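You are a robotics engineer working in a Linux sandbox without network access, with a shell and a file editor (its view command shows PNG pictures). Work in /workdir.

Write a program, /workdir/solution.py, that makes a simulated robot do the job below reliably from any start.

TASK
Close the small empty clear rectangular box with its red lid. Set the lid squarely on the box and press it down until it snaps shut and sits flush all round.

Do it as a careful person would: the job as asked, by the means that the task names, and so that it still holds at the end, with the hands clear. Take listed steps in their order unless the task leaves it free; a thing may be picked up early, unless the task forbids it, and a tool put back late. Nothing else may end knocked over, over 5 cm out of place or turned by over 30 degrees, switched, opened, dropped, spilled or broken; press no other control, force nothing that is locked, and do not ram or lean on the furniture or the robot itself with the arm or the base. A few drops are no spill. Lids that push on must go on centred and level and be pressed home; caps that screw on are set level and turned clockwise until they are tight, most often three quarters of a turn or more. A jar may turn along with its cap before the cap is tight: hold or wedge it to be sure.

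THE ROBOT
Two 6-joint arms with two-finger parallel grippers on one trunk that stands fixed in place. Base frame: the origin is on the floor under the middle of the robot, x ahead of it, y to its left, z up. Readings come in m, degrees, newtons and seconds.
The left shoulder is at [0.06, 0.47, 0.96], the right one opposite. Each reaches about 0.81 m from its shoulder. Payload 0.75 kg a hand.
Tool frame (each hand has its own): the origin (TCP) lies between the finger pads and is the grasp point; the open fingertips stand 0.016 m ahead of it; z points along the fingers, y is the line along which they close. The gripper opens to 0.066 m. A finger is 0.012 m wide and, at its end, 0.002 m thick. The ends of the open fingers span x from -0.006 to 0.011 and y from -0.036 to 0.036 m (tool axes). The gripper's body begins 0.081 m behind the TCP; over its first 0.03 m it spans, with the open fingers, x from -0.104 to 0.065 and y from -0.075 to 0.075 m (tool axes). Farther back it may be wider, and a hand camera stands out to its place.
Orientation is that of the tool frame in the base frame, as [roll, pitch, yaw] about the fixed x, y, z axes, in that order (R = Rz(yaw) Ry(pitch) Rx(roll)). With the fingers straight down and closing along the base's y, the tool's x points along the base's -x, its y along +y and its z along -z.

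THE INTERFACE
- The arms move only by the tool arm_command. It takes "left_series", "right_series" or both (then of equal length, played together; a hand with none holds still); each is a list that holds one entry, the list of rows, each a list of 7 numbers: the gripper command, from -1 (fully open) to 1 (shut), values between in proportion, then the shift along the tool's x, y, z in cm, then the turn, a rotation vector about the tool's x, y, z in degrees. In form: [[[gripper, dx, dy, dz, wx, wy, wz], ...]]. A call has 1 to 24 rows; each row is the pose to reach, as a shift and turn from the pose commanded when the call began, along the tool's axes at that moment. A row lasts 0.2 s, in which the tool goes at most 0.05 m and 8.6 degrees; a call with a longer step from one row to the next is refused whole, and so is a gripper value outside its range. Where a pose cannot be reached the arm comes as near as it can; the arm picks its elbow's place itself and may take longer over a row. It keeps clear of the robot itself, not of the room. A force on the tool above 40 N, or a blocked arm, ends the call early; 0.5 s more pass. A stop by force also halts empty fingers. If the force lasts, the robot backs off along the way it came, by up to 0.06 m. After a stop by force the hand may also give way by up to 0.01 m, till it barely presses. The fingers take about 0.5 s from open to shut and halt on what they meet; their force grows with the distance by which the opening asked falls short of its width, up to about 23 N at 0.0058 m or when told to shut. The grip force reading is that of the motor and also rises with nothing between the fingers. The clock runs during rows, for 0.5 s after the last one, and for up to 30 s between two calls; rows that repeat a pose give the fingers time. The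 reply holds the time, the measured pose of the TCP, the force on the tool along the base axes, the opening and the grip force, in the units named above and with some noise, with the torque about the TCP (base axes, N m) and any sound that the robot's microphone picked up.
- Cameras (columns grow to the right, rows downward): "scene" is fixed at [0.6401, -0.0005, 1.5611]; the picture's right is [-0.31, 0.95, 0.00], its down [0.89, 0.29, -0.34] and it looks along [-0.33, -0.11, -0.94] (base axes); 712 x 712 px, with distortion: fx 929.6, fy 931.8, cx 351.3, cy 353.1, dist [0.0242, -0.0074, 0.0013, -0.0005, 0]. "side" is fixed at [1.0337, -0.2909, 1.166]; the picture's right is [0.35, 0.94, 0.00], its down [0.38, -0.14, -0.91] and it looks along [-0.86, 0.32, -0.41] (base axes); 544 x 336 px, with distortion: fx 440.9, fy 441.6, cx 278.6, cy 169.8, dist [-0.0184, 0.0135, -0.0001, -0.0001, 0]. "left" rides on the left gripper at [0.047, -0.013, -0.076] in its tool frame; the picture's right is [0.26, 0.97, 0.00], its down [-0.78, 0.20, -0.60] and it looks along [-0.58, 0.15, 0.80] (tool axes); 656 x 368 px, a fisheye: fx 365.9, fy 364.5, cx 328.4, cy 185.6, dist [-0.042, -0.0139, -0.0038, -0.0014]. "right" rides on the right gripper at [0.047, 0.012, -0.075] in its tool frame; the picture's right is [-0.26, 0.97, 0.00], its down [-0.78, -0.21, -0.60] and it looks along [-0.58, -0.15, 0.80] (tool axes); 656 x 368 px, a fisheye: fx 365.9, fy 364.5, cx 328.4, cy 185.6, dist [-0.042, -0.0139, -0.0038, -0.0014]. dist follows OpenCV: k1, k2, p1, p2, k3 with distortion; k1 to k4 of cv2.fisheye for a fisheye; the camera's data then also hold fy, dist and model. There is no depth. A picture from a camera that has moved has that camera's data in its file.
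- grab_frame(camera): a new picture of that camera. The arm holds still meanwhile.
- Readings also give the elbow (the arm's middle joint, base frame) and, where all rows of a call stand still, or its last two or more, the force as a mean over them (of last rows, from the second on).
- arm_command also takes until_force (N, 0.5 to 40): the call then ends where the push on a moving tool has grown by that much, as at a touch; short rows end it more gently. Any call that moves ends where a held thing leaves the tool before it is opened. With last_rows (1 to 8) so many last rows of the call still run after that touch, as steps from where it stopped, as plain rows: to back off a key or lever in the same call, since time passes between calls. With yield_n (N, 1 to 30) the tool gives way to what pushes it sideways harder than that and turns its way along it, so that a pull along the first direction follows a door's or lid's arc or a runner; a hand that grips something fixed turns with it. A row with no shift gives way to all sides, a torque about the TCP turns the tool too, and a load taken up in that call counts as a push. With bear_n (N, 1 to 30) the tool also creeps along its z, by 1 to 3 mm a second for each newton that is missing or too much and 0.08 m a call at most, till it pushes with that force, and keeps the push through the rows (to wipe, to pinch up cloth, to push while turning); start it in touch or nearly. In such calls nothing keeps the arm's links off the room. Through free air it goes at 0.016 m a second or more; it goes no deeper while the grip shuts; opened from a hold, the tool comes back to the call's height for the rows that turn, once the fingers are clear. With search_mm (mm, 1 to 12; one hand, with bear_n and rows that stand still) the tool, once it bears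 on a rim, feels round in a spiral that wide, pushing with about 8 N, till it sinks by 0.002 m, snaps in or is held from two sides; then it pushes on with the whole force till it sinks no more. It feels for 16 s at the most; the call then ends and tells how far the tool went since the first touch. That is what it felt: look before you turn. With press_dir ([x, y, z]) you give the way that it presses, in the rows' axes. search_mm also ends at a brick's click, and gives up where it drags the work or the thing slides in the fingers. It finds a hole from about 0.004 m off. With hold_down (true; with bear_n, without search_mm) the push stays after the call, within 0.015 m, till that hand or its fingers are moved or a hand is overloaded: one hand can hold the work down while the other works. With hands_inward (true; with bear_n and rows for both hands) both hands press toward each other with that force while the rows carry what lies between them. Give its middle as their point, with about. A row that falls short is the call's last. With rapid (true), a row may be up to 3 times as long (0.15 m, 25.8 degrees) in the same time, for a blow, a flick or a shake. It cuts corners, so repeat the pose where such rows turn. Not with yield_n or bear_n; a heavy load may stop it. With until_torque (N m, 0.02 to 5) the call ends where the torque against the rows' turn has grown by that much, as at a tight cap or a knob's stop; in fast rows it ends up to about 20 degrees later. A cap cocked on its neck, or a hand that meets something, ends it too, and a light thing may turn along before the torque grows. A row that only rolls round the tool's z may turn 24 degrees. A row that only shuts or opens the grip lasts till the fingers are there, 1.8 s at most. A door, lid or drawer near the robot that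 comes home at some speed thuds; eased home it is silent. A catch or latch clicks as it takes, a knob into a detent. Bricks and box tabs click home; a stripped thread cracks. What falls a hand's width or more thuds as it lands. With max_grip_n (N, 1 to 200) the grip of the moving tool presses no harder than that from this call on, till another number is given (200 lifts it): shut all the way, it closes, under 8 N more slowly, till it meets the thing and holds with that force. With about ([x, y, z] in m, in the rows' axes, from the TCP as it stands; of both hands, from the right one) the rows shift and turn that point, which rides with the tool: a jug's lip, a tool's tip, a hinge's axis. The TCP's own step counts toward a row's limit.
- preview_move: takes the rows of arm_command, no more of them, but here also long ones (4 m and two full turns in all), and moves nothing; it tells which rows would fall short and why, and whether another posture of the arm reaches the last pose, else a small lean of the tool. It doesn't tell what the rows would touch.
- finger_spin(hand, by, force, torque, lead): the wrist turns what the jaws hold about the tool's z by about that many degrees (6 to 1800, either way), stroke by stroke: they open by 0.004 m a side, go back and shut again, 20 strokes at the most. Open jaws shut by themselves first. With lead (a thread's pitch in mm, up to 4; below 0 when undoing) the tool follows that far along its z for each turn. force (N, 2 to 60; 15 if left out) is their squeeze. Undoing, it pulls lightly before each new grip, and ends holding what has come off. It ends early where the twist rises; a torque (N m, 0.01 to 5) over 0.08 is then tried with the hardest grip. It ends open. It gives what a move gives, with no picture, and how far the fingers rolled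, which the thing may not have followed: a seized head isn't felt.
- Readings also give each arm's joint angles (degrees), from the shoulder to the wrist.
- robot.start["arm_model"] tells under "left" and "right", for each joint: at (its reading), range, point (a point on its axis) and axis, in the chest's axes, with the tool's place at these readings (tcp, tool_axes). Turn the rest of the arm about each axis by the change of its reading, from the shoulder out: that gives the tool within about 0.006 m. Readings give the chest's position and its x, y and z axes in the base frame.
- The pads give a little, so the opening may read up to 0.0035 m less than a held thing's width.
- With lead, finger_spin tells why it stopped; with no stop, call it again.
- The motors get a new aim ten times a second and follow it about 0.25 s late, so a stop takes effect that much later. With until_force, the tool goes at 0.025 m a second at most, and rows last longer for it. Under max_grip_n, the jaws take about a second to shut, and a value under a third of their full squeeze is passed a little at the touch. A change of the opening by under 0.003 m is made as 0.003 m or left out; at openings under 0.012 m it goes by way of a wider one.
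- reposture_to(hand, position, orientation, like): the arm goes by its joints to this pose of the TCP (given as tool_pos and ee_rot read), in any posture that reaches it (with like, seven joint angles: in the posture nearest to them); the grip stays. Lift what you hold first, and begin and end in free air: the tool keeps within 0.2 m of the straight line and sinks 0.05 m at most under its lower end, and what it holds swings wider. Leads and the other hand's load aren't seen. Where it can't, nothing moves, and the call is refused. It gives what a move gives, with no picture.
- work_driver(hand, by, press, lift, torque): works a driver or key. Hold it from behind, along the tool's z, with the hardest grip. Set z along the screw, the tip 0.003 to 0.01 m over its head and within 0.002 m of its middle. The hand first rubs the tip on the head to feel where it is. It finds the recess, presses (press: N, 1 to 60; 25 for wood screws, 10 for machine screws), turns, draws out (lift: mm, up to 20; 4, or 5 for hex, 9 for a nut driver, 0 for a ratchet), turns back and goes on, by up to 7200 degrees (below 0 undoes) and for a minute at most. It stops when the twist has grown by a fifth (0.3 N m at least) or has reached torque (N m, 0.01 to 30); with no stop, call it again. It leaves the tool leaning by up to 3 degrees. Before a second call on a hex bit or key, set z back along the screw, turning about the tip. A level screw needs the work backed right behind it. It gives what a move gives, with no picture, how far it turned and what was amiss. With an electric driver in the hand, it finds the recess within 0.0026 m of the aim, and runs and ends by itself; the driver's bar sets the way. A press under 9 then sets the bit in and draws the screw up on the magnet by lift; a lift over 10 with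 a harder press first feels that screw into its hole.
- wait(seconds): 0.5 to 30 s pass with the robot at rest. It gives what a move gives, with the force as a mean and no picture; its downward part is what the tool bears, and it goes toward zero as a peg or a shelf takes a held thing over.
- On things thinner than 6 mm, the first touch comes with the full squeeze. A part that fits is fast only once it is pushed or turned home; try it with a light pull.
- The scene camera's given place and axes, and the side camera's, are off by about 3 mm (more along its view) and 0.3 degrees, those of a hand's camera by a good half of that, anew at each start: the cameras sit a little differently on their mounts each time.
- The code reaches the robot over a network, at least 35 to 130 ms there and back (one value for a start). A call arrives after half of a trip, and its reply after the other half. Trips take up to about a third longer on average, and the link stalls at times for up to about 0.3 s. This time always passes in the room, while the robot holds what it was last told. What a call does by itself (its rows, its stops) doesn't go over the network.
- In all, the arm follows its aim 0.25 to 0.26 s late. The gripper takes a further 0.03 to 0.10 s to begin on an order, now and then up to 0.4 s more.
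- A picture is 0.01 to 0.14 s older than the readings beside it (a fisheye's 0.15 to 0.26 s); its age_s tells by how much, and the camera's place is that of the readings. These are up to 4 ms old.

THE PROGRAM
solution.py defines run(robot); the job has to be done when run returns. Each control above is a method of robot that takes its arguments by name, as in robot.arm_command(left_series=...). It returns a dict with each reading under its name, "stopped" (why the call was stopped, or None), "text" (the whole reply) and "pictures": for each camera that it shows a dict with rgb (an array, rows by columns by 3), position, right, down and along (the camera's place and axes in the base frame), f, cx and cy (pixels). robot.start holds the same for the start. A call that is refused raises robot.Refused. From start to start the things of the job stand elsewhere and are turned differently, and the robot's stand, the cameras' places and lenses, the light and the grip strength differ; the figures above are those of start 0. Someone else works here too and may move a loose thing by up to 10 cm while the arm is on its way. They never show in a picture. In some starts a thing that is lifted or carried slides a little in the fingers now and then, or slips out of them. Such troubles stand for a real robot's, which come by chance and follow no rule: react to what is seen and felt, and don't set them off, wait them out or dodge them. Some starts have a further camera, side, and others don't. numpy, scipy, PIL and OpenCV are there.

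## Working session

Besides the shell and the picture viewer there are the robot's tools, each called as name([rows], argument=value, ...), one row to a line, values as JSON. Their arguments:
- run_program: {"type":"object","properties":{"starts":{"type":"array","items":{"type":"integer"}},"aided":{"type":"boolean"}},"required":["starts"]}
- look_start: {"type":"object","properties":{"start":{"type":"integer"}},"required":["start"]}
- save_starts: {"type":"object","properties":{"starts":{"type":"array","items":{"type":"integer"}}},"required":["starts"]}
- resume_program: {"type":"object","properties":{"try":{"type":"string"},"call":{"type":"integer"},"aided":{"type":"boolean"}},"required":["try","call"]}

Start 0 reads:
time_s: 0.0
left_tool_pos: [0.3408, 0.0955, 0.9815]
left_ee_rot: [179.4, -0.4, 179.9]
left_wrist_force: [0.9, 0.5, -0.1]
left_ft_torque: [0.01, 0.03, -0.01]
left_finger_gap: 0.066
left_finger_force: 0.1
left_joint angles: [53.2, 23.1, 0.0, 72.9, 0.0, 84.8, 53.0]
left_elbow: [0.163, 0.3317, 1.213]
right_tool_pos: [0.3667, -0.2005, 1.0032]
right_ee_rot: [-179.6, -0.4, -179.9]
right_wrist_force: [1.0, -0.2, 1.7]
right_ft_torque: [-0.01, -0.01, 0.0]
right_finger_gap: 0.066
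right_finger_force: 0.1
right_joint angles: [41.3, 10.5, 0.0, 87.4, 0.0, 82.7, 41.1]
right_elbow: [0.145, -0.395, 1.2441]
chest position: [-0.0001, 0.0, 0.96]
chest axes: [[1.0, 0.0002, 0.0], [-0.0002, 1.0, 0.0], [0.0, 0.0, 1.0]]
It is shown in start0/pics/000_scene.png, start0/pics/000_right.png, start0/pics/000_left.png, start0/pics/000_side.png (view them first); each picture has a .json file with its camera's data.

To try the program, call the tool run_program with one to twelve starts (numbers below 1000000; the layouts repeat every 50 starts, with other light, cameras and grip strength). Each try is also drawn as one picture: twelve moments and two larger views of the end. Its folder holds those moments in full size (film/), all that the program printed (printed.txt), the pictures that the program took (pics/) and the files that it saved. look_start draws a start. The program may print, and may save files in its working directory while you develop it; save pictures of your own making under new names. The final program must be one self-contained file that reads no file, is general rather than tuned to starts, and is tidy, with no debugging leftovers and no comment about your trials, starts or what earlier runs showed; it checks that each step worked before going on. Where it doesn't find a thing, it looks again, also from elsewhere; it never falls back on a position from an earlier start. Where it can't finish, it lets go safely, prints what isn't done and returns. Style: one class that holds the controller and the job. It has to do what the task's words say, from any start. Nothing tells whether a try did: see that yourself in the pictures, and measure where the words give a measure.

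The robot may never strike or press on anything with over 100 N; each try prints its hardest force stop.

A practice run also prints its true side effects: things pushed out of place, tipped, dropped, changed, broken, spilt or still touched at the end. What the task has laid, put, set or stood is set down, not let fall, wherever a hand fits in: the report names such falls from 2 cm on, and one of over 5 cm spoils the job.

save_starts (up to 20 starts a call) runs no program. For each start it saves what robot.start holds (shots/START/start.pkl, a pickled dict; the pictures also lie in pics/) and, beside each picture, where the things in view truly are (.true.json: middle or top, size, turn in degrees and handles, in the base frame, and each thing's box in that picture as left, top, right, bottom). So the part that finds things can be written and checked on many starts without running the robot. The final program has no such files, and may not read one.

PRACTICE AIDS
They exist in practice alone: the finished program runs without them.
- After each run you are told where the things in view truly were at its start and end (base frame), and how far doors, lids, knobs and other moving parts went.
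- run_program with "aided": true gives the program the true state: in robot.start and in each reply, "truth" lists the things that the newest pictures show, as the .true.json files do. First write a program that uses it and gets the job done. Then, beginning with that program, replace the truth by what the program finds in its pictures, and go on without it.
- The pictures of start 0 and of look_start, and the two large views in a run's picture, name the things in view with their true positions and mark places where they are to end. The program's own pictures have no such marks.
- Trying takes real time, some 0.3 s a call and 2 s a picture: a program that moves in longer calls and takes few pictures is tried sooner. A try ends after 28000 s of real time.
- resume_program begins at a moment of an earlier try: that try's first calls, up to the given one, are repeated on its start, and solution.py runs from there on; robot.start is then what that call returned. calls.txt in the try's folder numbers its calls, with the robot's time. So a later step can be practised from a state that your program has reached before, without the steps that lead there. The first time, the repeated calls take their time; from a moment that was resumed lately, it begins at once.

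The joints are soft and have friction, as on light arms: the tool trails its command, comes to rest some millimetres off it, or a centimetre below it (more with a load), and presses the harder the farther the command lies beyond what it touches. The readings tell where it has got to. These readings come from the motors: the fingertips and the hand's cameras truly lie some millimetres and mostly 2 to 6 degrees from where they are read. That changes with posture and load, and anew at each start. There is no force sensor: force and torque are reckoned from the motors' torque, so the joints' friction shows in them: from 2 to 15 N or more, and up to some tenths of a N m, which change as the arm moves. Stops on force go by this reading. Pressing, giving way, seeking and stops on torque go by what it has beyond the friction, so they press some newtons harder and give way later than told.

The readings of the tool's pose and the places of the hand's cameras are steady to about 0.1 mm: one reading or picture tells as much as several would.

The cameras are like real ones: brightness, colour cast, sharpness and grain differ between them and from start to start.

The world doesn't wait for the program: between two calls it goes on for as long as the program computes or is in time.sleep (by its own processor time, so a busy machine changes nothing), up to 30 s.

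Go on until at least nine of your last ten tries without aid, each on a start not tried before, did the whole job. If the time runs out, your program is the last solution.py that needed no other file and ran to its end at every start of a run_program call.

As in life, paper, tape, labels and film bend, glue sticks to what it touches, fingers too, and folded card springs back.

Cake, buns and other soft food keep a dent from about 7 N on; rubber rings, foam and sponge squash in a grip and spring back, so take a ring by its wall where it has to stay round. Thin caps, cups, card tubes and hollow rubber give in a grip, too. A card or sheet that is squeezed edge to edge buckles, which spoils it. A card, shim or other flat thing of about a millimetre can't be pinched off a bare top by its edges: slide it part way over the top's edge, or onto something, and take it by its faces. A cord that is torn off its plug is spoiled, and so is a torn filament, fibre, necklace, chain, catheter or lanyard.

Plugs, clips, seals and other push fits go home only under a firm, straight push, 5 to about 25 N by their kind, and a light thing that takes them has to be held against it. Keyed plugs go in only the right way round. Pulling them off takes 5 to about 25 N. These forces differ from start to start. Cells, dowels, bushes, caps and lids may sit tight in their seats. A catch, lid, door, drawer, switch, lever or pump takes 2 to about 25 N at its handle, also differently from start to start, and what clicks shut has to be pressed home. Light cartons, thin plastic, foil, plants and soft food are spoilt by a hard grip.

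```bash
cd /workdir; ls -laR . | head -50; cat start0/pics/*.json; nproc; python3 -V; pip list 2>/dev/null
```

```text
.:
total 16
drwxr-xr-x  4 agent agent 4096 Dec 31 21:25 .
drwxr-xr-x 22 root  root  4096 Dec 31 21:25 ..
drwxr-xr-x  2 agent agent 4096 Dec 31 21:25 pics
drwxr-xr-x  3 agent agent 4096 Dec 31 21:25 start0

./pics:
total 8
drwxr-xr-x 2 agent agent 4096 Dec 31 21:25 .
drwxr-xr-x 4 agent agent 4096 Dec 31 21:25 ..

./start0:
total 12
drwxr-xr-x 3 agent agent 4096 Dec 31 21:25 .
drwxr-xr-x 4 agent agent 4096 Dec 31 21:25 ..
drwxr-xr-x 2 agent agent 4096 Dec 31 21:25 pics

./start0/pics:
total 1468
drwxr-xr-x 2 agent agent   4096 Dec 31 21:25 .
drwxr-xr-x 3 agent agent   4096 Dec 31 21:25 ..
-rw-r--r-- 1 agent agent    276 Jan  1  1970 000_left.json
-rw-r--r-- 1 agent agent 326936 Jan  1  1970 000_left.png
-rw-r--r-- 1 agent agent    279 Jan  1  1970 000_right.json
-rw-r--r-- 1 agent agent 296947 Jan  1  1970 000_right.png
-rw-r--r-- 1 agent agent    274 Jan  1  1970 000_scene.json
-rw-r--r-- 1 agent agent 645951 Jan  1  1970 000_scene.png
-rw-r--r-- 1 agent agent    276 Jan  1  1970 000_side.json
-rw-r--r-- 1 agent agent 203898 Jan  1  1970 000_side.png
{"position": [0.2931, 0.0822, 1.0578], "right": [-0.2524, 0.9676, 0.0114], "down": [0.7805, 0.1966, 0.5935], "along": [0.5721, 0.1587, -0.8047], "f": 365.9, "cx": 328.4, "cy": 185.6, "fy": 364.5, "dist": [-0.042, -0.0139, -0.0038, -0.0014], "model": "fisheye", "age_s": 0.169}{"position": [0.3203, -0.1879, 1.0793], "right": [0.2556, 0.9667, -0.0094], "down": [0.7802, -0.2006, 0.5924], "along": [0.5709, -0.1587, -0.8056], "f": 365.9, "cx": 328.4, "cy": 185.6, "fy": 364.5, "dist": [-0.042, -0.0139, -0.0038, -0.0014], "model": "fisheye", "age_s": 0.193}{"position": [0.6401, -0.0005, 1.5611], "right": [-0.314, 0.9494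, 0.0], "down": [0.8915, 0.2949, -0.344], "along": [-0.3266, -0.108, -0.939], "f": 929.6, "cx": 351.3, "cy": 353.1, "fy": 931.8, "dist": [0.0242, -0.0074, 0.0013, -0.0005, 0], "model": "radial", "age_s": 0.026}{"position": [1.0337, -0.2909, 1.166], "right": [0.3473, 0.9378, 0.0], "down": [0.3832, -0.1419, -0.9127], "along": [-0.8559, 0.317, -0.4086], "f": 440.9, "cx": 278.6, "cy": 169.8, "fy": 441.6, "dist": [-0.0184, 0.0135, -0.0001, -0.0001, 0], "model": "radial", "age_s": 0.038}2
Python 3.13.15
```

View /workdir/start0/pics/000_scene.png

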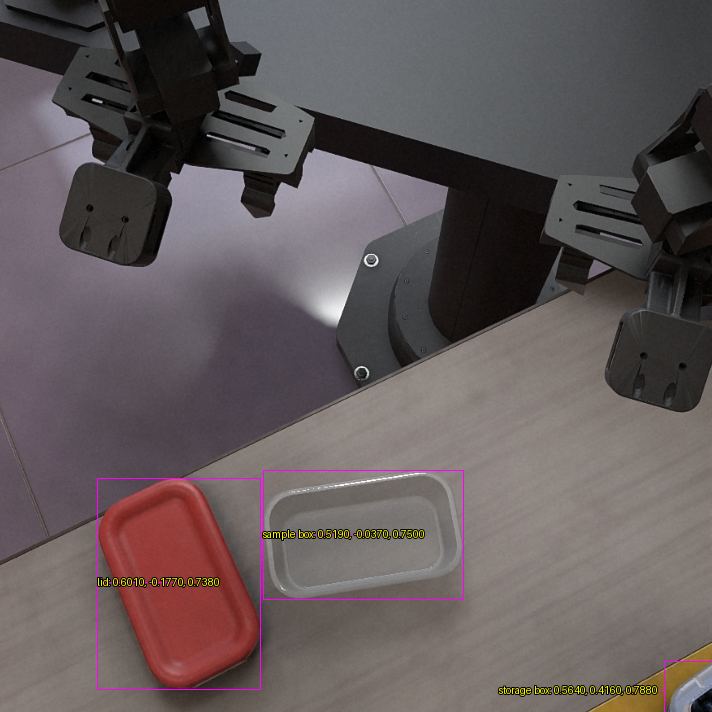

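View /workdir/start0/pics/000_right.png

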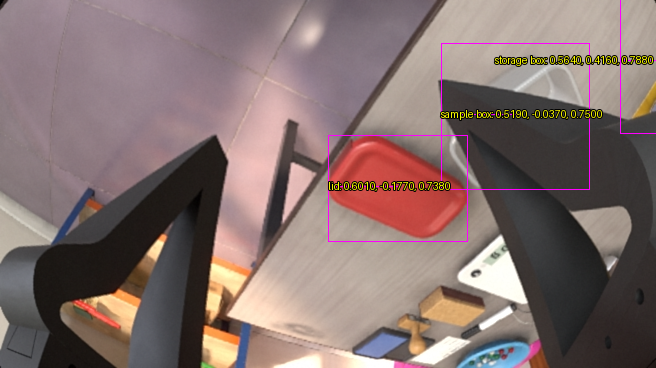

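View /workdir/start0/pics/000_left.png

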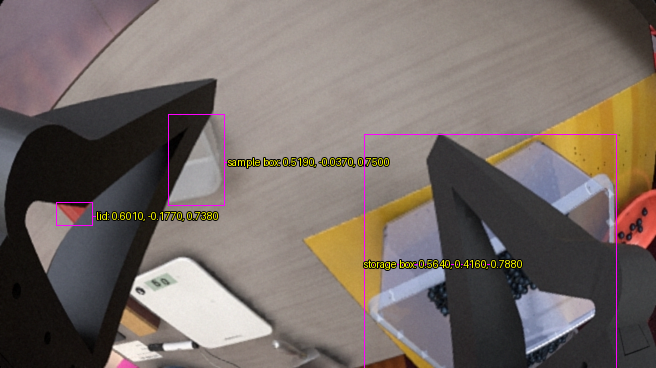

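View /workdir/start0/pics/000_side.png

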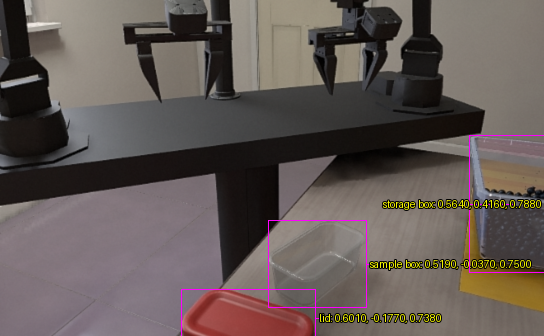

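save_starts(starts=[0,1,2,3,4,5,6,7,8,9,10,11,12,13,14,15,16,17,18,19])

```text
shots/0: start.pkl, pics/000_scene.true.json, pics/000_right.true.json, pics/000_left.true.json, pics/000_side.true.json
shots/1: start.pkl, pics/000_scene.true.json, pics/000_right.true.json, pics/000_left.true.json, pics/000_side.true.json
shots/2: start.pkl, pics/000_scene.true.json, pics/000_right.true.json, pics/000_left.true.json, pics/000_side.true.json
shots/3: start.pkl, pics/000_scene.true.json, pics/000_right.true.json, pics/000_left.true.json, pics/000_side.true.json
shots/4: start.pkl, pics/000_scene.true.json, pics/000_right.true.json, pics/000_left.true.json, pics/000_side.true.json
shots/5: start.pkl, pics/000_scene.true.json, pics/000_right.true.json, pics/000_left.true.json, pics/000_side.true.json
shots/6: start.pkl, pics/000_scene.true.json, pics/000_right.true.json, pics/000_left.true.json, pics/000_side.true.json
shots/7: start.pkl, pics/000_scene.true.json, pics/000_right.true.json, pics/000_left.true.json, pics/000_side.true.json
shots/8: start.pkl, pics/000_scene.true.json, pics/000_right.true.json, pics/000_left.true.json, pics/000_side.true.json
shots/9: start.pkl, pics/000_scene.true.json, pics/000_right.true.json, pics/000_left.true.json, pics/000_side.true.json
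shots/10: start.pkl, pics/000_scene.true.json, pics/000_right.true.json, pics/000_left.true.json, pics/000_side.true.json
shots/11: start.pkl, pics/000_scene.true.json, pics/000_right.true.json, pics/000_left.true.json, pics/000_side.true.json
shots/12: start.pkl, pics/000_scene.true.json, pics/000_right.true.json, pics/000_left.true.json, pics/000_side.true.json
shots/13: start.pkl, pics/000_scene.true.json, pics/000_right.true.json, pics/000_left.true.json, pics/000_side.true.json
shots/14: start.pkl, pics/000_scene.true.json, pics/000_right.true.json, pics/000_left.true.json, pics/000_side.true.json
shots/15: start.pkl, pics/000_scene.true.json, pics/000_right.true.json, pics/000_left.true.json, pics/000_side.true.json
shots/16: start.pkl, pics/000_scene.true.json, pics/000_right.true.json, pics/000_left.true.json, pics/000_side.true.json
shots/17: start.pkl, pics/000_scene.true.json, pics/000_right.true.json, pics/000_left.true.json, pics/000_side.true.json
shots/18: start.pkl, pics/000_scene.true.json, pics/000_right.true.json, pics/000_left.true.json, pics/000_side.true.json
shots/19: start.pkl, pics/000_scene.true.json, pics/000_right.true.json, pics/000_left.true.json, pics/000_side.true.json
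```

```bash
cd /workdir; cat shots/0/pics/*.true.json; echo; python3 -c "
import pickle
d=pickle.load(open('shots/0/start.pkl','rb'))
for k,v in d.items():
    if k=='pictures':
        for c,p in v.items(): print(c,{a:(b if a!='rgb' else b.shape) for a,b in p.items()})
    else: print(k,repr(v))
"; ls shots/*/pics | head -40; python3 -c "
import numpy, scipy, cv2, PIL; print(numpy.__version__, scipy.__version__, cv2.__version__, PIL.__version__)"; python3 -c "import matplotlib; print(matplotlib.__version__)"; free -g
```

```text
{"time_s": 0.0, "things": [{"name": "sample box", "centre": [0.519, -0.037, 0.75], "size": [0.162, 0.09, 0.061], "yaw": -63.0, "tilt": 0, "foot_top_z": [0.72, 0.781], "box": [168, 114, 224, 205]}, {"name": "lid", "centre": [0.601, -0.177, 0.738], "size": [0.17, 0.098, 0.017], "yaw": -135.0, "tilt": 0, "foot_top_z": [0.73, 0.747], "box": [56, 202, 92, 225]}, {"name": "storage box", "centre": [0.564, 0.416, 0.788], "size": [0.313, 0.285, 0.136], "yaw": -129.0, "tilt": 0, "foot_top_z": [0.72, 0.855], "box": [364, 134, 616, 389]}]}{"time_s": 0.0, "things": [{"name": "sample box", "centre": [0.519, -0.037, 0.75], "size": [0.162, 0.09, 0.061], "yaw": -63.0, "tilt": 0, "foot_top_z": [0.72, 0.781], "box": [441, 43, 589, 189]}, {"name": "lid", "centre": [0.601, -0.177, 0.738], "size": [0.17, 0.098, 0.017], "yaw": -135.0, "tilt": 0, "foot_top_z": [0.73, 0.747], "box": [328, 135, 467, 241]}, {"name": "storage box", "centre": [0.564, 0.416, 0.788], "size": [0.313, 0.285, 0.136], "yaw": -129.0, "tilt": 0, "foot_top_z": [0.72, 0.855], "box": [620, -9, 704, 133]}]}{"time_s": 0.0, "things": [{"name": "sample box", "centre": [0.519, -0.037, 0.75], "size": [0.162, 0.09, 0.061], "yaw": -63.0, "tilt": 0, "foot_top_z": [0.72, 0.781], "box": [263, 470, 463, 599]},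 {"name": "lid", "centre": [0.601, -0.177, 0.738], "size": [0.17, 0.098, 0.017], "yaw": -135.0, "tilt": 0, "foot_top_z": [0.73, 0.747], "box": [97, 478, 260, 689]}, {"name": "storage box", "centre": [0.564, 0.416, 0.788], "size": [0.313, 0.285, 0.136], "yaw": -129.0, "tilt": 0, "foot_top_z": [0.72, 0.855], "box": [664, 661, 714, 717]}]}{"time_s": 0.0, "things": [{"name": "sample box", "centre": [0.519, -0.037, 0.75], "size": [0.162, 0.09, 0.061], "yaw": -63.0, "tilt": 0, "foot_top_z": [0.72, 0.781], "box": [268, 220, 366, 307]}, {"name": "lid", "centre": [0.601, -0.177, 0.738], "size": [0.17, 0.098, 0.017], "yaw": -135.0, "tilt": 0, "foot_top_z": [0.73, 0.747], "box": [181, 289, 315, 341]}, {"name": "storage box", "centre": [0.564, 0.416, 0.788], "size": [0.313, 0.285, 0.136], "yaw": -129.0, "tilt": 0, "foot_top_z": [0.72, 0.855], "box": [469, 135, 558, 272]}]}
stopped None
text 'time_s: 0.0\nleft_tool_pos: [0.3408, 0.0955, 0.9815]\nleft_ee_rot: [179.4, -0.4, 179.9]\nleft_wrist_force: [0.9, 0.5, -0.1]\nleft_ft_torque: [0.01, 0.03, -0.01]\nleft_finger_gap: 0.066\nleft_finger_force: 0.1\nleft_joint angles: [53.2, 23.1, 0.0, 72.9, 0.0, 84.8, 53.0]\nleft_elbow: [0.163, 0.3317, 1.213]\nright_tool_pos: [0.3667, -0.2005, 1.0032]\nright_ee_rot: [-179.6, -0.4, -179.9]\nright_wrist_force: [1.0, -0.2, 1.7]\nright_ft_torque: [-0.01, -0.01, 0.0]\nright_finger_gap: 0.066\nright_finger_force: 0.1\nright_joint angles: [41.3, 10.5, 0.0, 87.4, 0.0, 82.7, 41.1]\nright_elbow: [0.145, -0.395, 1.2441]\nchest position: [-0.0001, 0.0, 0.96]\nchest axes: [[1.0, 0.0002, 0.0], [-0.0002, 1.0, 0.0], [0.0, 0.0, 1.0]]'
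time_s 0.0
left_tool_pos [0.3408, 0.0955, 0.9815]
left_ee_rot [179.4, -0.4, 179.9]
left_wrist_force [0.9, 0.5, -0.1]
left_ft_torque [0.01, 0.03, -0.01]
left_finger_gap 0.066
left_finger_force 0.1
left_joint angles [53.2, 23.1, 0.0, 72.9, 0.0, 84.8, 53.0]
left_elbow [0.163, 0.3317, 1.213]
right_tool_pos [0.3667, -0.2005, 1.0032]
right_ee_rot [-179.6, -0.4, -179.9]
right_wrist_force [1.0, -0.2, 1.7]
right_ft_torque [-0.01, -0.01, 0.0]
right_finger_gap 0.066
right_finger_force 0.1
right_joint angles [41.3, 10.5, 0.0, 87.4, 0.0, 82.7, 41.1]
right_elbow [0.145, -0.395, 1.2441]
chest position [-0.0001, 0.0, 0.96]
chest axes [[1.0, 0.0002, 0.0], [-0.0002, 1.0, 0.0], [0.0, 0.0, 1.0]]
scene {'position': array([ 6.4010e-01, -5.0000e-04,  1.5611e+00]), 'right': array([-0.314 ,  0.9494,  0.    ]), 'down': array([ 0.8915,  0.2949, -0.344 ]), 'along': array([-0.3266, -0.108 , -0.939 ]), 'f': 929.6, 'cx': 351.3, 'cy': 353.1, 'fy': 931.8, 'dist': array([ 0.0242, -0.0074,  0.0013, -0.0005,  0.    ]), 'model': 'radial', 'age_s': 0.026, 'rgb': (712, 712, 3)}
right {'position': array([ 0.3203, -0.1879,  1.0793]), 'right': array([ 0.2556,  0.9667, -0.0094]), 'down': array([ 0.7802, -0.2006,  0.5924]), 'along': array([ 0.5709, -0.1587, -0.8056]), 'f': 365.9, 'cx': 328.4, 'cy': 185.6, 'fy': 364.5, 'dist': array([-0.042 , -0.0139, -0.0038, -0.0014]), 'model': 'fisheye', 'age_s': 0.193, 'rgb': (368, 656, 3)}
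left {'position': array([0.2931, 0.0822, 1.0578]), 'right': array([-0.2524,  0.9676,  0.0114]), 'down': array([0.7805, 0.1966, 0.5935]), 'along': array([ 0.5721,  0.1587, -0.8047]), 'f': 365.9, 'cx': 328.4, 'cy': 185.6, 'fy': 364.5, 'dist': array([-0.042 , -0.0139, -0.0038, -0.0014]), 'model': 'fisheye', 'age_s': 0.169, 'rgb': (368, 656, 3)}
side {'position': array([ 1.0337, -0.2909,  1.166 ]), 'right': array([0.3473, 0.9378, 0.    ]), 'down': array([ 0.3832, -0.1419, -0.9127]), 'along': array([-0.8559,  0.317 , -0.4086]), 'f': 440.9, 'cx': 278.6, 'cy': 169.8, 'fy': 441.6, 'dist': array([-0.0184,  0.0135, -0.0001, -0.0001,  0.    ]), 'model': 'radial', 'age_s': 0.038, 'rgb': (336, 544, 3)}
arm_model {'left': {'at': [53.17, 23.05, 0.0, 72.94, -0.04, 84.77, 53.01], 'range': [[-175.0, 175.0], [-104.0, 70.0], [0.0, 0.0], [2.0, 178.0], [-175.0, 175.0], [-105.0, 126.0], [-175.0, 175.0]], 'point': [[0.06, 0.47, -0.048], [0.06, 0.47, 0.0], [0.06, 0.47, 0.0], [0.1633, 0.3321, 0.2527], [0.2825, 0.1729, 0.2318], [0.3421, 0.0933, 0.2214], [0.3413, 0.0945, 0.1166]], 'axis': [[0.0, 0.0, -1.0], [0.8004, 0.5994, 0.0], [0.0, 0.0, 0.0], [0.8004, 0.5994, 0.0], [-0.5961, 0.7961, 0.1045], [0.8005, 0.5994, 0.0007], [0.0074, -0.0111, 0.9999]], 'slides': [False, False, False, False, False, False, False], 'tcp': [0.3407, 0.0955, 0.0216], 'tool_axes': [[-1.0, 0.0021, 0.0066], [0.0022, 0.9999, 0.0111], [-0.0066, 0.0111, -0.9999]]}, 'right': {'at': [41.28, 10.5, 0.0, 87.4, 0.04, 82.71, 41.12], 'range': [[-175.0, 175.0], [-104.0, 70.0], [0.0, 0.0], [2.0, 178.0], [-175.0, 175.0], [-105.0, 126.0], [-175.0, 175.0]], 'point': [[0.06, -0.47, -0.0481], [0.06, -0.47, 0.0], [0.06, -0.47, 0.0], [0.1451, -0.3953, 0.2841], [0.294, -0.2646, 0.2567], [0.3684, -0.1993, 0.2429], [0.3675, -0.1999, 0.1382]], 'axis':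 [[0.0, 0.0, 1.0], [-0.6597, 0.7515, 0.0], [0.0, 0.0, 0.0], [-0.6597, 0.7515, 0.0], [0.7444, 0.6535, -0.1373], [-0.6597, 0.7516, 0.0007], [-0.0084, -0.0064, -0.9999]], 'slides': [False, False, False, False, False, False, False], 'tcp': [0.3668, -0.2005, 0.0432], 'tool_axes': [[-1.0, -0.0019, 0.0077], [-0.002, 1.0, -0.0064], [-0.0076, -0.0064, -1.0]]}}
shots/0/pics:
000_left.json
000_left.png
000_left.true.json
000_right.json
000_right.png
000_right.true.json
000_scene.json
000_scene.png
000_scene.true.json
000_side.json
000_side.png
000_side.true.json

shots/1/pics:
000_left.json
000_left.png
000_left.true.json
000_right.json
000_right.png
000_right.true.json
000_scene.json
000_scene.png
000_scene.true.json
000_side.json
000_side.png
000_side.true.json

shots/10/pics:
000_left.json
000_left.png
000_left.true.json
000_right.json
000_right.png
000_right.true.json
000_scene.json
000_scene.png
000_scene.true.json
000_side.json
000_side.png
2.3.5 1.16.1 4.12.0 12.3.0
               total        used        free      shared  buff/cache   available
Mem:               3           0           3           0           0           3
Swap:              0           0           0Traceback (most recent call last):
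  File "<string>", line 1, in <module>
    import matplotlib; print(matplotlib.__version__)
    ^^^^^^^^^^^^^^^^^
ModuleNotFoundError: No module named 'matplotlib'
```

save_starts(starts=[20,21,22,23,24,25,26,27,28,29])

```text
shots/20: start.pkl, pics/000_scene.true.json, pics/000_right.true.json, pics/000_left.true.json, pics/000_side.true.json
shots/21: start.pkl, pics/000_scene.true.json, pics/000_right.true.json, pics/000_left.true.json, pics/000_side.true.json
shots/22: start.pkl, pics/000_scene.true.json, pics/000_right.true.json, pics/000_left.true.json, pics/000_side.true.json
shots/23: start.pkl, pics/000_scene.true.json, pics/000_right.true.json, pics/000_left.true.json, pics/000_side.true.json
shots/24: start.pkl, pics/000_scene.true.json, pics/000_right.true.json, pics/000_left.true.json, pics/000_side.true.json
shots/25: start.pkl, pics/000_scene.true.json, pics/000_right.true.json, pics/000_left.true.json, pics/000_side.true.json
shots/26: start.pkl, pics/000_scene.true.json, pics/000_right.true.json, pics/000_left.true.json, pics/000_side.true.json
shots/27: start.pkl, pics/000_scene.true.json, pics/000_right.true.json, pics/000_left.true.json, pics/000_side.true.json
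shots/28: start.pkl, pics/000_scene.true.json, pics/000_right.true.json, pics/000_left.true.json, pics/000_side.true.json
shots/29: start.pkl, pics/000_scene.true.json, pics/000_right.true.json, pics/000_left.true.json, pics/000_side.true.json
```

```bash
cd /workdir; cat > summ.py <<'E'
import pickle, json, glob, os, sys, numpy as np
for s in sorted(int(x) for x in os.listdir('shots')):
    d=pickle.load(open(f'shots/{s}/start.pkl','rb'))
    th={}
    for f in glob.glob(f'shots/{s}/pics/*.true.json'):
        for t in json.load(open(f))['things']: th.setdefault(t['name'],t)
    print(s,[k for k in ('scene','side','left','right') if k in d], 'L',d['left_tool_pos'],'R',d['right_tool_pos'],'chest',d['chest position'], 'cam',d['scene']['position'], d['scene']['rgb'].shape, d['scene']['f'])
    for n,t in th.items(): print('     ',n,t['centre'],t['size'],t['yaw'],t['tilt'],t['foot_top_z'])
E
python3 summ.py
```

```text
Traceback (most recent call last):
  File "/workdir/summ.py", line 7, in <module>
    print(s,[k for k in ('scene','side','left','right') if k in d], 'L',d['left_tool_pos'],'R',d['right_tool_pos'],'chest',d['chest position'], 'cam',d['scene']['position'], d['scene']['rgb'].shape, d['scene']['f'])
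                                                                                                                                                      ~^^^^^^^^^
KeyError: 'scene'
```

```bash
cd /workdir; python3 -c "
import pickle
d=pickle.load(open('shots/0/start.pkl','rb')); print(d.keys())"; sed -i "s/d=pickle.load(open(f'shots\/{s}\/start.pkl','rb'))/d=pickle.load(open(f'shots\/{s}\/start.pkl','rb')); d.update(d['pictures'])/" summ.py; python3 summ.py
```

```text
dict_keys(['stopped', 'text', 'time_s', 'left_tool_pos', 'left_ee_rot', 'left_wrist_force', 'left_ft_torque', 'left_finger_gap', 'left_finger_force', 'left_joint angles', 'left_elbow', 'right_tool_pos', 'right_ee_rot', 'right_wrist_force', 'right_ft_torque', 'right_finger_gap', 'right_finger_force', 'right_joint angles', 'right_elbow', 'chest position', 'chest axes', 'pictures', 'arm_model'])
0 ['scene', 'side', 'left', 'right'] L [0.3408, 0.0955, 0.9815] R [0.3667, -0.2005, 1.0032] chest [-0.0001, 0.0, 0.96] cam [ 6.4010e-01 -5.0000e-04  1.5611e+00] (712, 712, 3) 929.6
      sample box [0.519, -0.037, 0.75] [0.162, 0.09, 0.061] -63.0 0 [0.72, 0.781]
      lid [0.601, -0.177, 0.738] [0.17, 0.098, 0.017] -135.0 0 [0.73, 0.747]
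      storage box [0.564, 0.416, 0.788] [0.313, 0.285, 0.136] -129.0 0 [0.72, 0.855]
1 ['scene', 'side', 'left', 'right'] L [0.3493, 0.0555, 0.9655] R [0.3685, -0.199, 1.0187] chest [0.0, -0.0001, 0.9601] cam [ 0.3273 -0.0513  1.591 ] (712, 712, 3) 835.4
      sample box [0.439, -0.046, 0.75] [0.162, 0.09, 0.061] 126.0 0 [0.72, 0.781]
      lid [0.53, -0.177, 0.738] [0.17, 0.098, 0.017] -135.0 0 [0.73, 0.747]
      storage box [0.493, 0.416, 0.788] [0.313, 0.285, 0.136] -129.0 0 [0.72, 0.855]
2 ['scene', 'side', 'left', 'right'] L [0.3202, 0.1529, 1.0472] R [0.3653, -0.2026, 0.956] chest [-0.0001, 0.0, 0.96] cam [ 0.4132 -0.0194  1.6173] (712, 712, 3) 951.4
      sample box [0.453, 0.059, 0.75] [0.162, 0.09, 0.061] -142.0 0 [0.72, 0.781]
      lid [0.46, -0.177, 0.738] [0.17, 0.098, 0.017] -135.0 0 [0.73, 0.747]Traceback (most recent call last):
  File "/workdir/summ.py", line 8, in <module>
    for n,t in th.items(): print('     ',n,t['centre'],t['size'],t['yaw'],t['tilt'],t['foot_top_z'])
                                                       ~^^^^^^^^
KeyError: 'size'
```

```bash
cd /workdir; cat > summ.py <<'E'
import pickle, json, glob, os, sys, numpy as np
for s in sorted(int(x) for x in os.listdir('shots')):
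    d=pickle.load(open(f'shots/{s}/start.pkl','rb')); d.update(d['pictures'])
    th={}
    for f in glob.glob(f'shots/{s}/pics/*.true.json'):
        for t in json.load(open(f))['things']: 
            if 'size' in t: th.setdefault(t['name'],t)
    print(s,'side' in d, 'cam',d['scene']['position'], d['scene']['f'], *[ (n,t['centre'],t['size'],t['yaw']) for n,t in th.items() if n in ('lid','sample box')], [n for n in th if n not in ('lid','sample box')])
E
python3 summ.py; cat shots/2/pics/*.true.json
```

```text
0 True cam [ 6.4010e-01 -5.0000e-04  1.5611e+00] 929.6 ('sample box', [0.519, -0.037, 0.75], [0.162, 0.09, 0.061], -63.0) ('lid', [0.601, -0.177, 0.738], [0.17, 0.098, 0.017], -135.0) ['storage box']
1 True cam [ 0.3273 -0.0513  1.591 ] 835.4 ('sample box', [0.439, -0.046, 0.75], [0.162, 0.09, 0.061], 126.0) ('lid', [0.53, -0.177, 0.738], [0.17, 0.098, 0.017], -135.0) ['storage box']
2 True cam [ 0.4132 -0.0194  1.6173] 951.4 ('sample box', [0.453, 0.059, 0.75], [0.162, 0.09, 0.061], -142.0) ('lid', [0.46, -0.177, 0.738], [0.17, 0.098, 0.017], -135.0) ['storage box', 'kitchen scale']
3 True cam [0.1383 0.0957 1.5739] 788.8 ('sample box', [0.397, 0.04, 0.75], [0.162, 0.09, 0.061], -22.0) ('lid', [0.53, -0.177, 0.738], [0.17, 0.098, 0.017], -135.0) ['storage box', 'kitchen scale']
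4 True cam [ 0.1379 -0.0798  1.5632] 951.4 ('sample box', [0.434, 0.05, 0.75], [0.162, 0.09, 0.061], 34.0) ('lid', [0.53, -0.177, 0.738], [0.17, 0.098, 0.017], -135.0) ['storage box', 'kitchen scale']
5 True cam [ 0.3867 -0.1499  1.5958] 951.4 ('sample box', [0.396, -0.027, 0.75], [0.162, 0.09, 0.061], -31.0) ('lid', [0.495, -0.141, 0.738], [0.17, 0.098, 0.017], -135.0) []
6 True cam [ 0.4046 -0.1644  1.6065] 951.4 ('sample box', [0.438, 0.038, 0.75], [0.162, 0.09, 0.061], 132.0) ('lid', [0.53, -0.177, 0.738], [0.17, 0.098, 0.017], -135.0) ['storage box']
7 True cam [0.1202 0.0755 1.6159] 874.8 ('sample box', [0.346, 0.11, 0.75], [0.162, 0.09, 0.061], -106.0) ('lid', [0.35, -0.1, 0.738], [0.17, 0.098, 0.017], 180.0) ['kitchen scale', 'sanding block', 'rubber stamp']
8 True cam [0.0193 0.0715 1.9072] 951.4 ('sample box', [0.395, 0.025, 0.75], [0.162, 0.09, 0.061], -36.0) ('lid', [0.53, -0.177, 0.738], [0.17, 0.098, 0.017], -135.0) ['storage box']
9 True cam [0.0692 0.0175 1.9494] 951.4 ('sample box', [0.367, 0.142, 0.75], [0.162, 0.09, 0.061], 69.0) ('lid', [0.495, -0.141, 0.738], [0.17, 0.098, 0.017], -135.0) ['storage box', 'kitchen scale']
10 True cam [0.1448 0.211  1.6219] 861.5 ('sample box', [0.346, 0.156, 0.75], [0.162, 0.09, 0.061], -89.0) ('lid', [0.495, -0.141, 0.738], [0.17, 0.098, 0.017], -135.0) ['storage box']
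11 True cam [ 0.3695 -0.0703  1.6323] 854.0 ('sample box', [0.355, 0.127, 0.75], [0.162, 0.09, 0.061], -87.0) ('lid', [0.53, -0.106, 0.738], [0.17, 0.098, 0.017], -135.0) []
12 True cam [ 0.2019 -0.043   1.6094] 808.1 ('sample box', [0.371, 0.052, 0.75], [0.162, 0.09, 0.061], -78.0) ('lid', [0.53, -0.106, 0.738], [0.17, 0.098, 0.017], -135.0) []
13 True cam [ 0.7721 -0.1378  1.8766] 951.4 ('sample box', [0.395, 0.043, 0.75], [0.162, 0.09, 0.061], -139.0) ('lid', [0.53, -0.106, 0.738], [0.17, 0.098, 0.017], -135.0) []
14 True cam [ 0.5412 -0.0737  1.9247] 951.4 ('sample box', [0.336, 0.082, 0.75], [0.162, 0.09, 0.061], -12.0) ('lid', [0.35, -0.1, 0.738], [0.17, 0.098, 0.017], -180.0) []
15 True cam [0.1935 0.077  1.5846] 779.5 ('sample box', [0.419, 0.07, 0.75], [0.162, 0.09, 0.061], 152.0) ('lid', [0.53, -0.177, 0.738], [0.17, 0.098, 0.017], -135.0) ['storage box', 'kitchen scale']
16 True cam [0.251  0.0454 1.5527] 950.9 ('sample box', [0.485, -0.038, 0.75], [0.162, 0.09, 0.061], 59.0) ('lid', [0.53, -0.177, 0.738], [0.17, 0.098, 0.017], -135.0) ['storage box']
17 True cam [ 0.6124 -0.0079  1.5898] 862.1 ('sample box', [0.37, 0.093, 0.75], [0.162, 0.09, 0.061], 126.0) ('lid', [0.53, -0.177, 0.738], [0.17, 0.098, 0.017], -135.0) ['storage box']
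18 True cam [0.1646 0.0663 1.5903] 844.5 ('sample box', [0.397, 0.093, 0.75], [0.162, 0.09, 0.061], 150.0) ('lid', [0.495, -0.141, 0.738], [0.17, 0.098, 0.017], -135.0) ['storage box']
19 True cam [ 0.5625 -0.0046  1.6144] 924.7 ('sample box', [0.465, 0.116, 0.75], [0.162, 0.09, 0.061], 150.0) ('lid', [0.566, -0.141, 0.738], [0.17, 0.098, 0.017], -135.0) ['storage box']
20 True cam [ 0.7152 -0.2527  1.9092] 951.4 ('sample box', [0.39, 0.107, 0.75], [0.162, 0.09, 0.061], 179.0) ('lid', [0.53, -0.177, 0.738], [0.17, 0.098, 0.017], -135.0) ['storage box']
21 True cam [0.1225 0.0805 1.5632] 818.3 ('sample box', [0.386, -0.031, 0.75], [0.162, 0.09, 0.061], -58.0) ('lid', [0.53, -0.177, 0.738], [0.17, 0.098, 0.017], -135.0) ['storage box']
22 True cam [0.5786 0.0144 1.5874] 931.7 ('sample box', [0.415, 0.105, 0.75], [0.162, 0.09, 0.061], 164.0) ('lid', [0.53, -0.106, 0.738], [0.17, 0.098, 0.017], -135.0) ['storage box']
23 True cam [ 0.7647 -0.2711  1.8593] 951.4 ('sample box', [0.525, 0.013, 0.75], [0.162, 0.09, 0.061], 43.0) ('lid', [0.53, -0.177, 0.738], [0.17, 0.098, 0.017], -135.0) []
24 True cam [ 0.3158 -0.1535  1.6108] 728.0 ('sample box', [0.416, 0.078, 0.75], [0.162, 0.09, 0.061], 58.0) ('lid', [0.566, -0.141, 0.738], [0.17, 0.098, 0.017], -135.0) ['storage box']
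25 True cam [0.219  0.0356 1.6476] 846.1 ('sample box', [0.354, 0.097, 0.75], [0.162, 0.09, 0.061], 35.0) ('lid', [0.35, -0.1, 0.738], [0.17, 0.098, 0.017], 180.0) ['storage box', 'sanding block', 'kitchen scale', 'rubber stamp']
26 True cam [ 0.2008 -0.0255  1.6122] 772.8 ('sample box', [0.396, 0.051, 0.75], [0.162, 0.09, 0.061], -170.0) ('lid', [0.566, -0.141, 0.738], [0.17, 0.098, 0.017], -135.0) ['storage box']
27 True cam [0.3595 0.0977 1.6292] 721.1 ('sample box', [0.359, 0.059, 0.75], [0.162, 0.09, 0.061], -51.0) ('lid', [0.53, -0.106, 0.738], [0.17, 0.098, 0.017], -135.0) ['storage box']
28 True cam [0.1436 0.1947 1.5972] 795.2 ('sample box', [0.418, 0.185, 0.75], [0.162, 0.09, 0.061], -42.0) ('lid', [0.53, -0.106, 0.738], [0.17, 0.098, 0.017], -135.0) ['storage box']
29 True cam [0.1211 0.0969 1.5934] 743.4 ('sample box', [0.366, 0.083, 0.75], [0.162, 0.09, 0.061], -72.0) ('lid', [0.53, -0.177, 0.738], [0.17, 0.098, 0.017], -135.0) ['storage box']
{"time_s": 0.0, "things": [{"name": "sample box", "centre": [0.453, 0.059, 0.75], "size": [0.162, 0.09, 0.061], "yaw": -142.0, "tilt": 0, "foot_top_z": [0.72, 0.781], "box": [159, 29, 298, 175]}, {"name": "lid", "centre": [0.46, -0.177, 0.738], "size": [0.17, 0.098, 0.017], "yaw": -135.0, "tilt": 0, "foot_top_z": [0.73, 0.747], "box": [29, 5, 141, 114]}, {"name": "kitchen scale tare button", "centre": [0.657, -0.078, 0.739], "handles": [[0.657, -0.078, 0.741]], "moves": "slides", "axis": [0.0, 0.0, -1.0], "now": -0.0, "shut_open": [0.0, 0.002]}, {"name": "storage box", "centre": [0.423, 0.416, 0.788], "size": [0.313, 0.285, 0.136], "yaw": -129.0, "tilt": 0, "foot_top_z": [0.72, 0.855], "box": [374, -52, 647, 298]}, {"name": "kitchen scale", "centre": [0.679, 0.021, 0.729], "size": [0.17, 0.22, 0.018], "yaw": -45.0, "tilt":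 0, "foot_top_z": [0.72, 0.738], "box": [161, 152, 292, 280]}]}{"time_s": 0.0, "things": [{"name": "sample box", "centre": [0.453, 0.059, 0.75], "size": [0.162, 0.09, 0.061], "yaw": -142.0, "tilt": 0, "foot_top_z": [0.72, 0.781], "box": [543, -35, 678, 133]}, {"name": "lid", "centre": [0.46, -0.177, 0.738], "size": [0.17, 0.098, 0.017], "yaw": -135.0, "tilt": 0, "foot_top_z": [0.73, 0.747], "box": [304, 21, 473, 181]}, {"name": "kitchen scale tare button", "centre": [0.657, -0.078, 0.739], "handles": [[0.657, -0.078, 0.741]], "moves": "slides", "axis": [0.0, 0.0, -1.0], "now": -0.0, "shut_open": [0.0, 0.002]}, {"name": "storage box", "centre": [0.423, 0.416, 0.788], "size": [0.313, 0.285, 0.136], "yaw": -129.0, "tilt": 0, "foot_top_z": [0.72, 0.855]}, {"name": "kitchen scale", "centre": [0.679, 0.021, 0.729], "size": [0.17, 0.22, 0.018], "yaw": -45.0, "tilt": 0, "foot_top_z": [0.72, 0.738], "box": [483, 213, 634, 271]}]}{"time_s": 0.0, "things": [{"name": "sample box", "centre": [0.453, 0.059, 0.75], "size": [0.162, 0.09, 0.061], "yaw": -142.0, "tilt": 0, "foot_top_z": [0.72, 0.781], "box": [341, 447, 468, 647]}, {"name": "lid", "centre": [0.46, -0.177, 0.738], "size": [0.17, 0.098, 0.017], "yaw": -135.0, "tilt": 0, "foot_top_z": [0.73, 0.747], "box": [100, 331, 241, 523]}, {"name": "kitchen scale tare button", "centre": [0.657, -0.078, 0.739], "handles": [[0.657, -0.078, 0.741]], "moves": "slides", "axis": [0.0, 0.0, -1.0], "now": -0.0, "shut_open": [0.0, 0.002], "box": [146, 664, 167, 685]}, {"name": "storage box", "centre": [0.423, 0.416, 0.788], "size": [0.313, 0.285, 0.136], "yaw": -129.0, "tilt": 0, "foot_top_z": [0.72, 0.855], "box": [594, 610, 698, 717]}, {"name": "kitchen scale", "centre": [0.679, 0.021, 0.729], "size": [0.17, 0.22, 0.018], "yaw": -45.0, "tilt":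 0, "foot_top_z": [0.72, 0.738], "box": [122, 605, 334, 716]}]}{"time_s": 0.0, "things": [{"name": "sample box", "centre": [0.453, 0.059, 0.75], "size": [0.162, 0.09, 0.061], "yaw": -142.0, "tilt": 0, "foot_top_z": [0.72, 0.781], "box": [265, 237, 347, 331]}, {"name": "lid", "centre": [0.46, -0.177, 0.738], "size": [0.17, 0.098, 0.017], "yaw": -135.0, "tilt": 0, "foot_top_z": [0.73, 0.747], "box": [142, 227, 209, 294]}, {"name": "kitchen scale tare button", "centre": [0.657, -0.078, 0.739], "handles": [[0.657, -0.078, 0.741]], "moves": "slides", "axis": [0.0, 0.0, -1.0], "now": -0.0, "shut_open": [0.0, 0.002], "box": [124, 337, 138, 341]}, {"name": "storage box", "centre": [0.423, 0.416, 0.788], "size": [0.313, 0.285, 0.136], "yaw": -129.0, "tilt": 0, "foot_top_z": [0.72, 0.855], "box": [421, 199, 558, 341]}, {"name": "kitchen scale", "centre": [0.679, 0.021, 0.729], "size": [0.17, 0.22, 0.018], "yaw": -45.0, "tilt": 0, "foot_top_z": [0.72, 0.738], "box": [108, 313, 251, 341]}]}
```

```bash
cd /workdir; cat > mont.py <<'E'
import sys, cv2, numpy as np
def mont(files, out, cols, size=None, labels=None):
    ims=[cv2.imread(f) if isinstance(f,str) else f for f in files]
    if size: ims=[cv2.resize(i,(size,int(size*i.shape[0]/i.shape[1])),interpolation=cv2.INTER_AREA if size<i.shape[1] else cv2.INTER_CUBIC) for i in ims]
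    h=max(i.shape[0] for i in ims); w=max(i.shape[1] for i in ims)
    rows=(len(ims)+cols-1)//cols
    M=np.zeros((rows*h,cols*w,3),np.uint8)
    for k,i in enumerate(ims):
        i=np.ascontiguousarray(i)
        if labels: cv2.putText(i,str(labels[k]),(4,16),0,0.5,(0,255,255),1)
        M[k//cols*h:k//cols*h+i.shape[0],k%cols*w:k%cols*w+i.shape[1]]=i
    cv2.imwrite(out,M)
if __name__=='__main__':
    mont(sys.argv[4:],sys.argv[1],int(sys.argv[2]),int(sys.argv[3]),[f.split('/')[-1][:-4] for f in sys.argv[4:]])
E
mkdir -p v; python3 -c "
from mont import mont
mont([f'shots/{s}/pics/000_scene.png' for s in range(1,13)],'v/a.png',4,450,list(range(1,13)))
mont([f'shots/{s}/pics/000_side.png' for s in range(1,13)],'v/b.png',3,544,list(range(1,13)))
"
```

```text
(no output)
```

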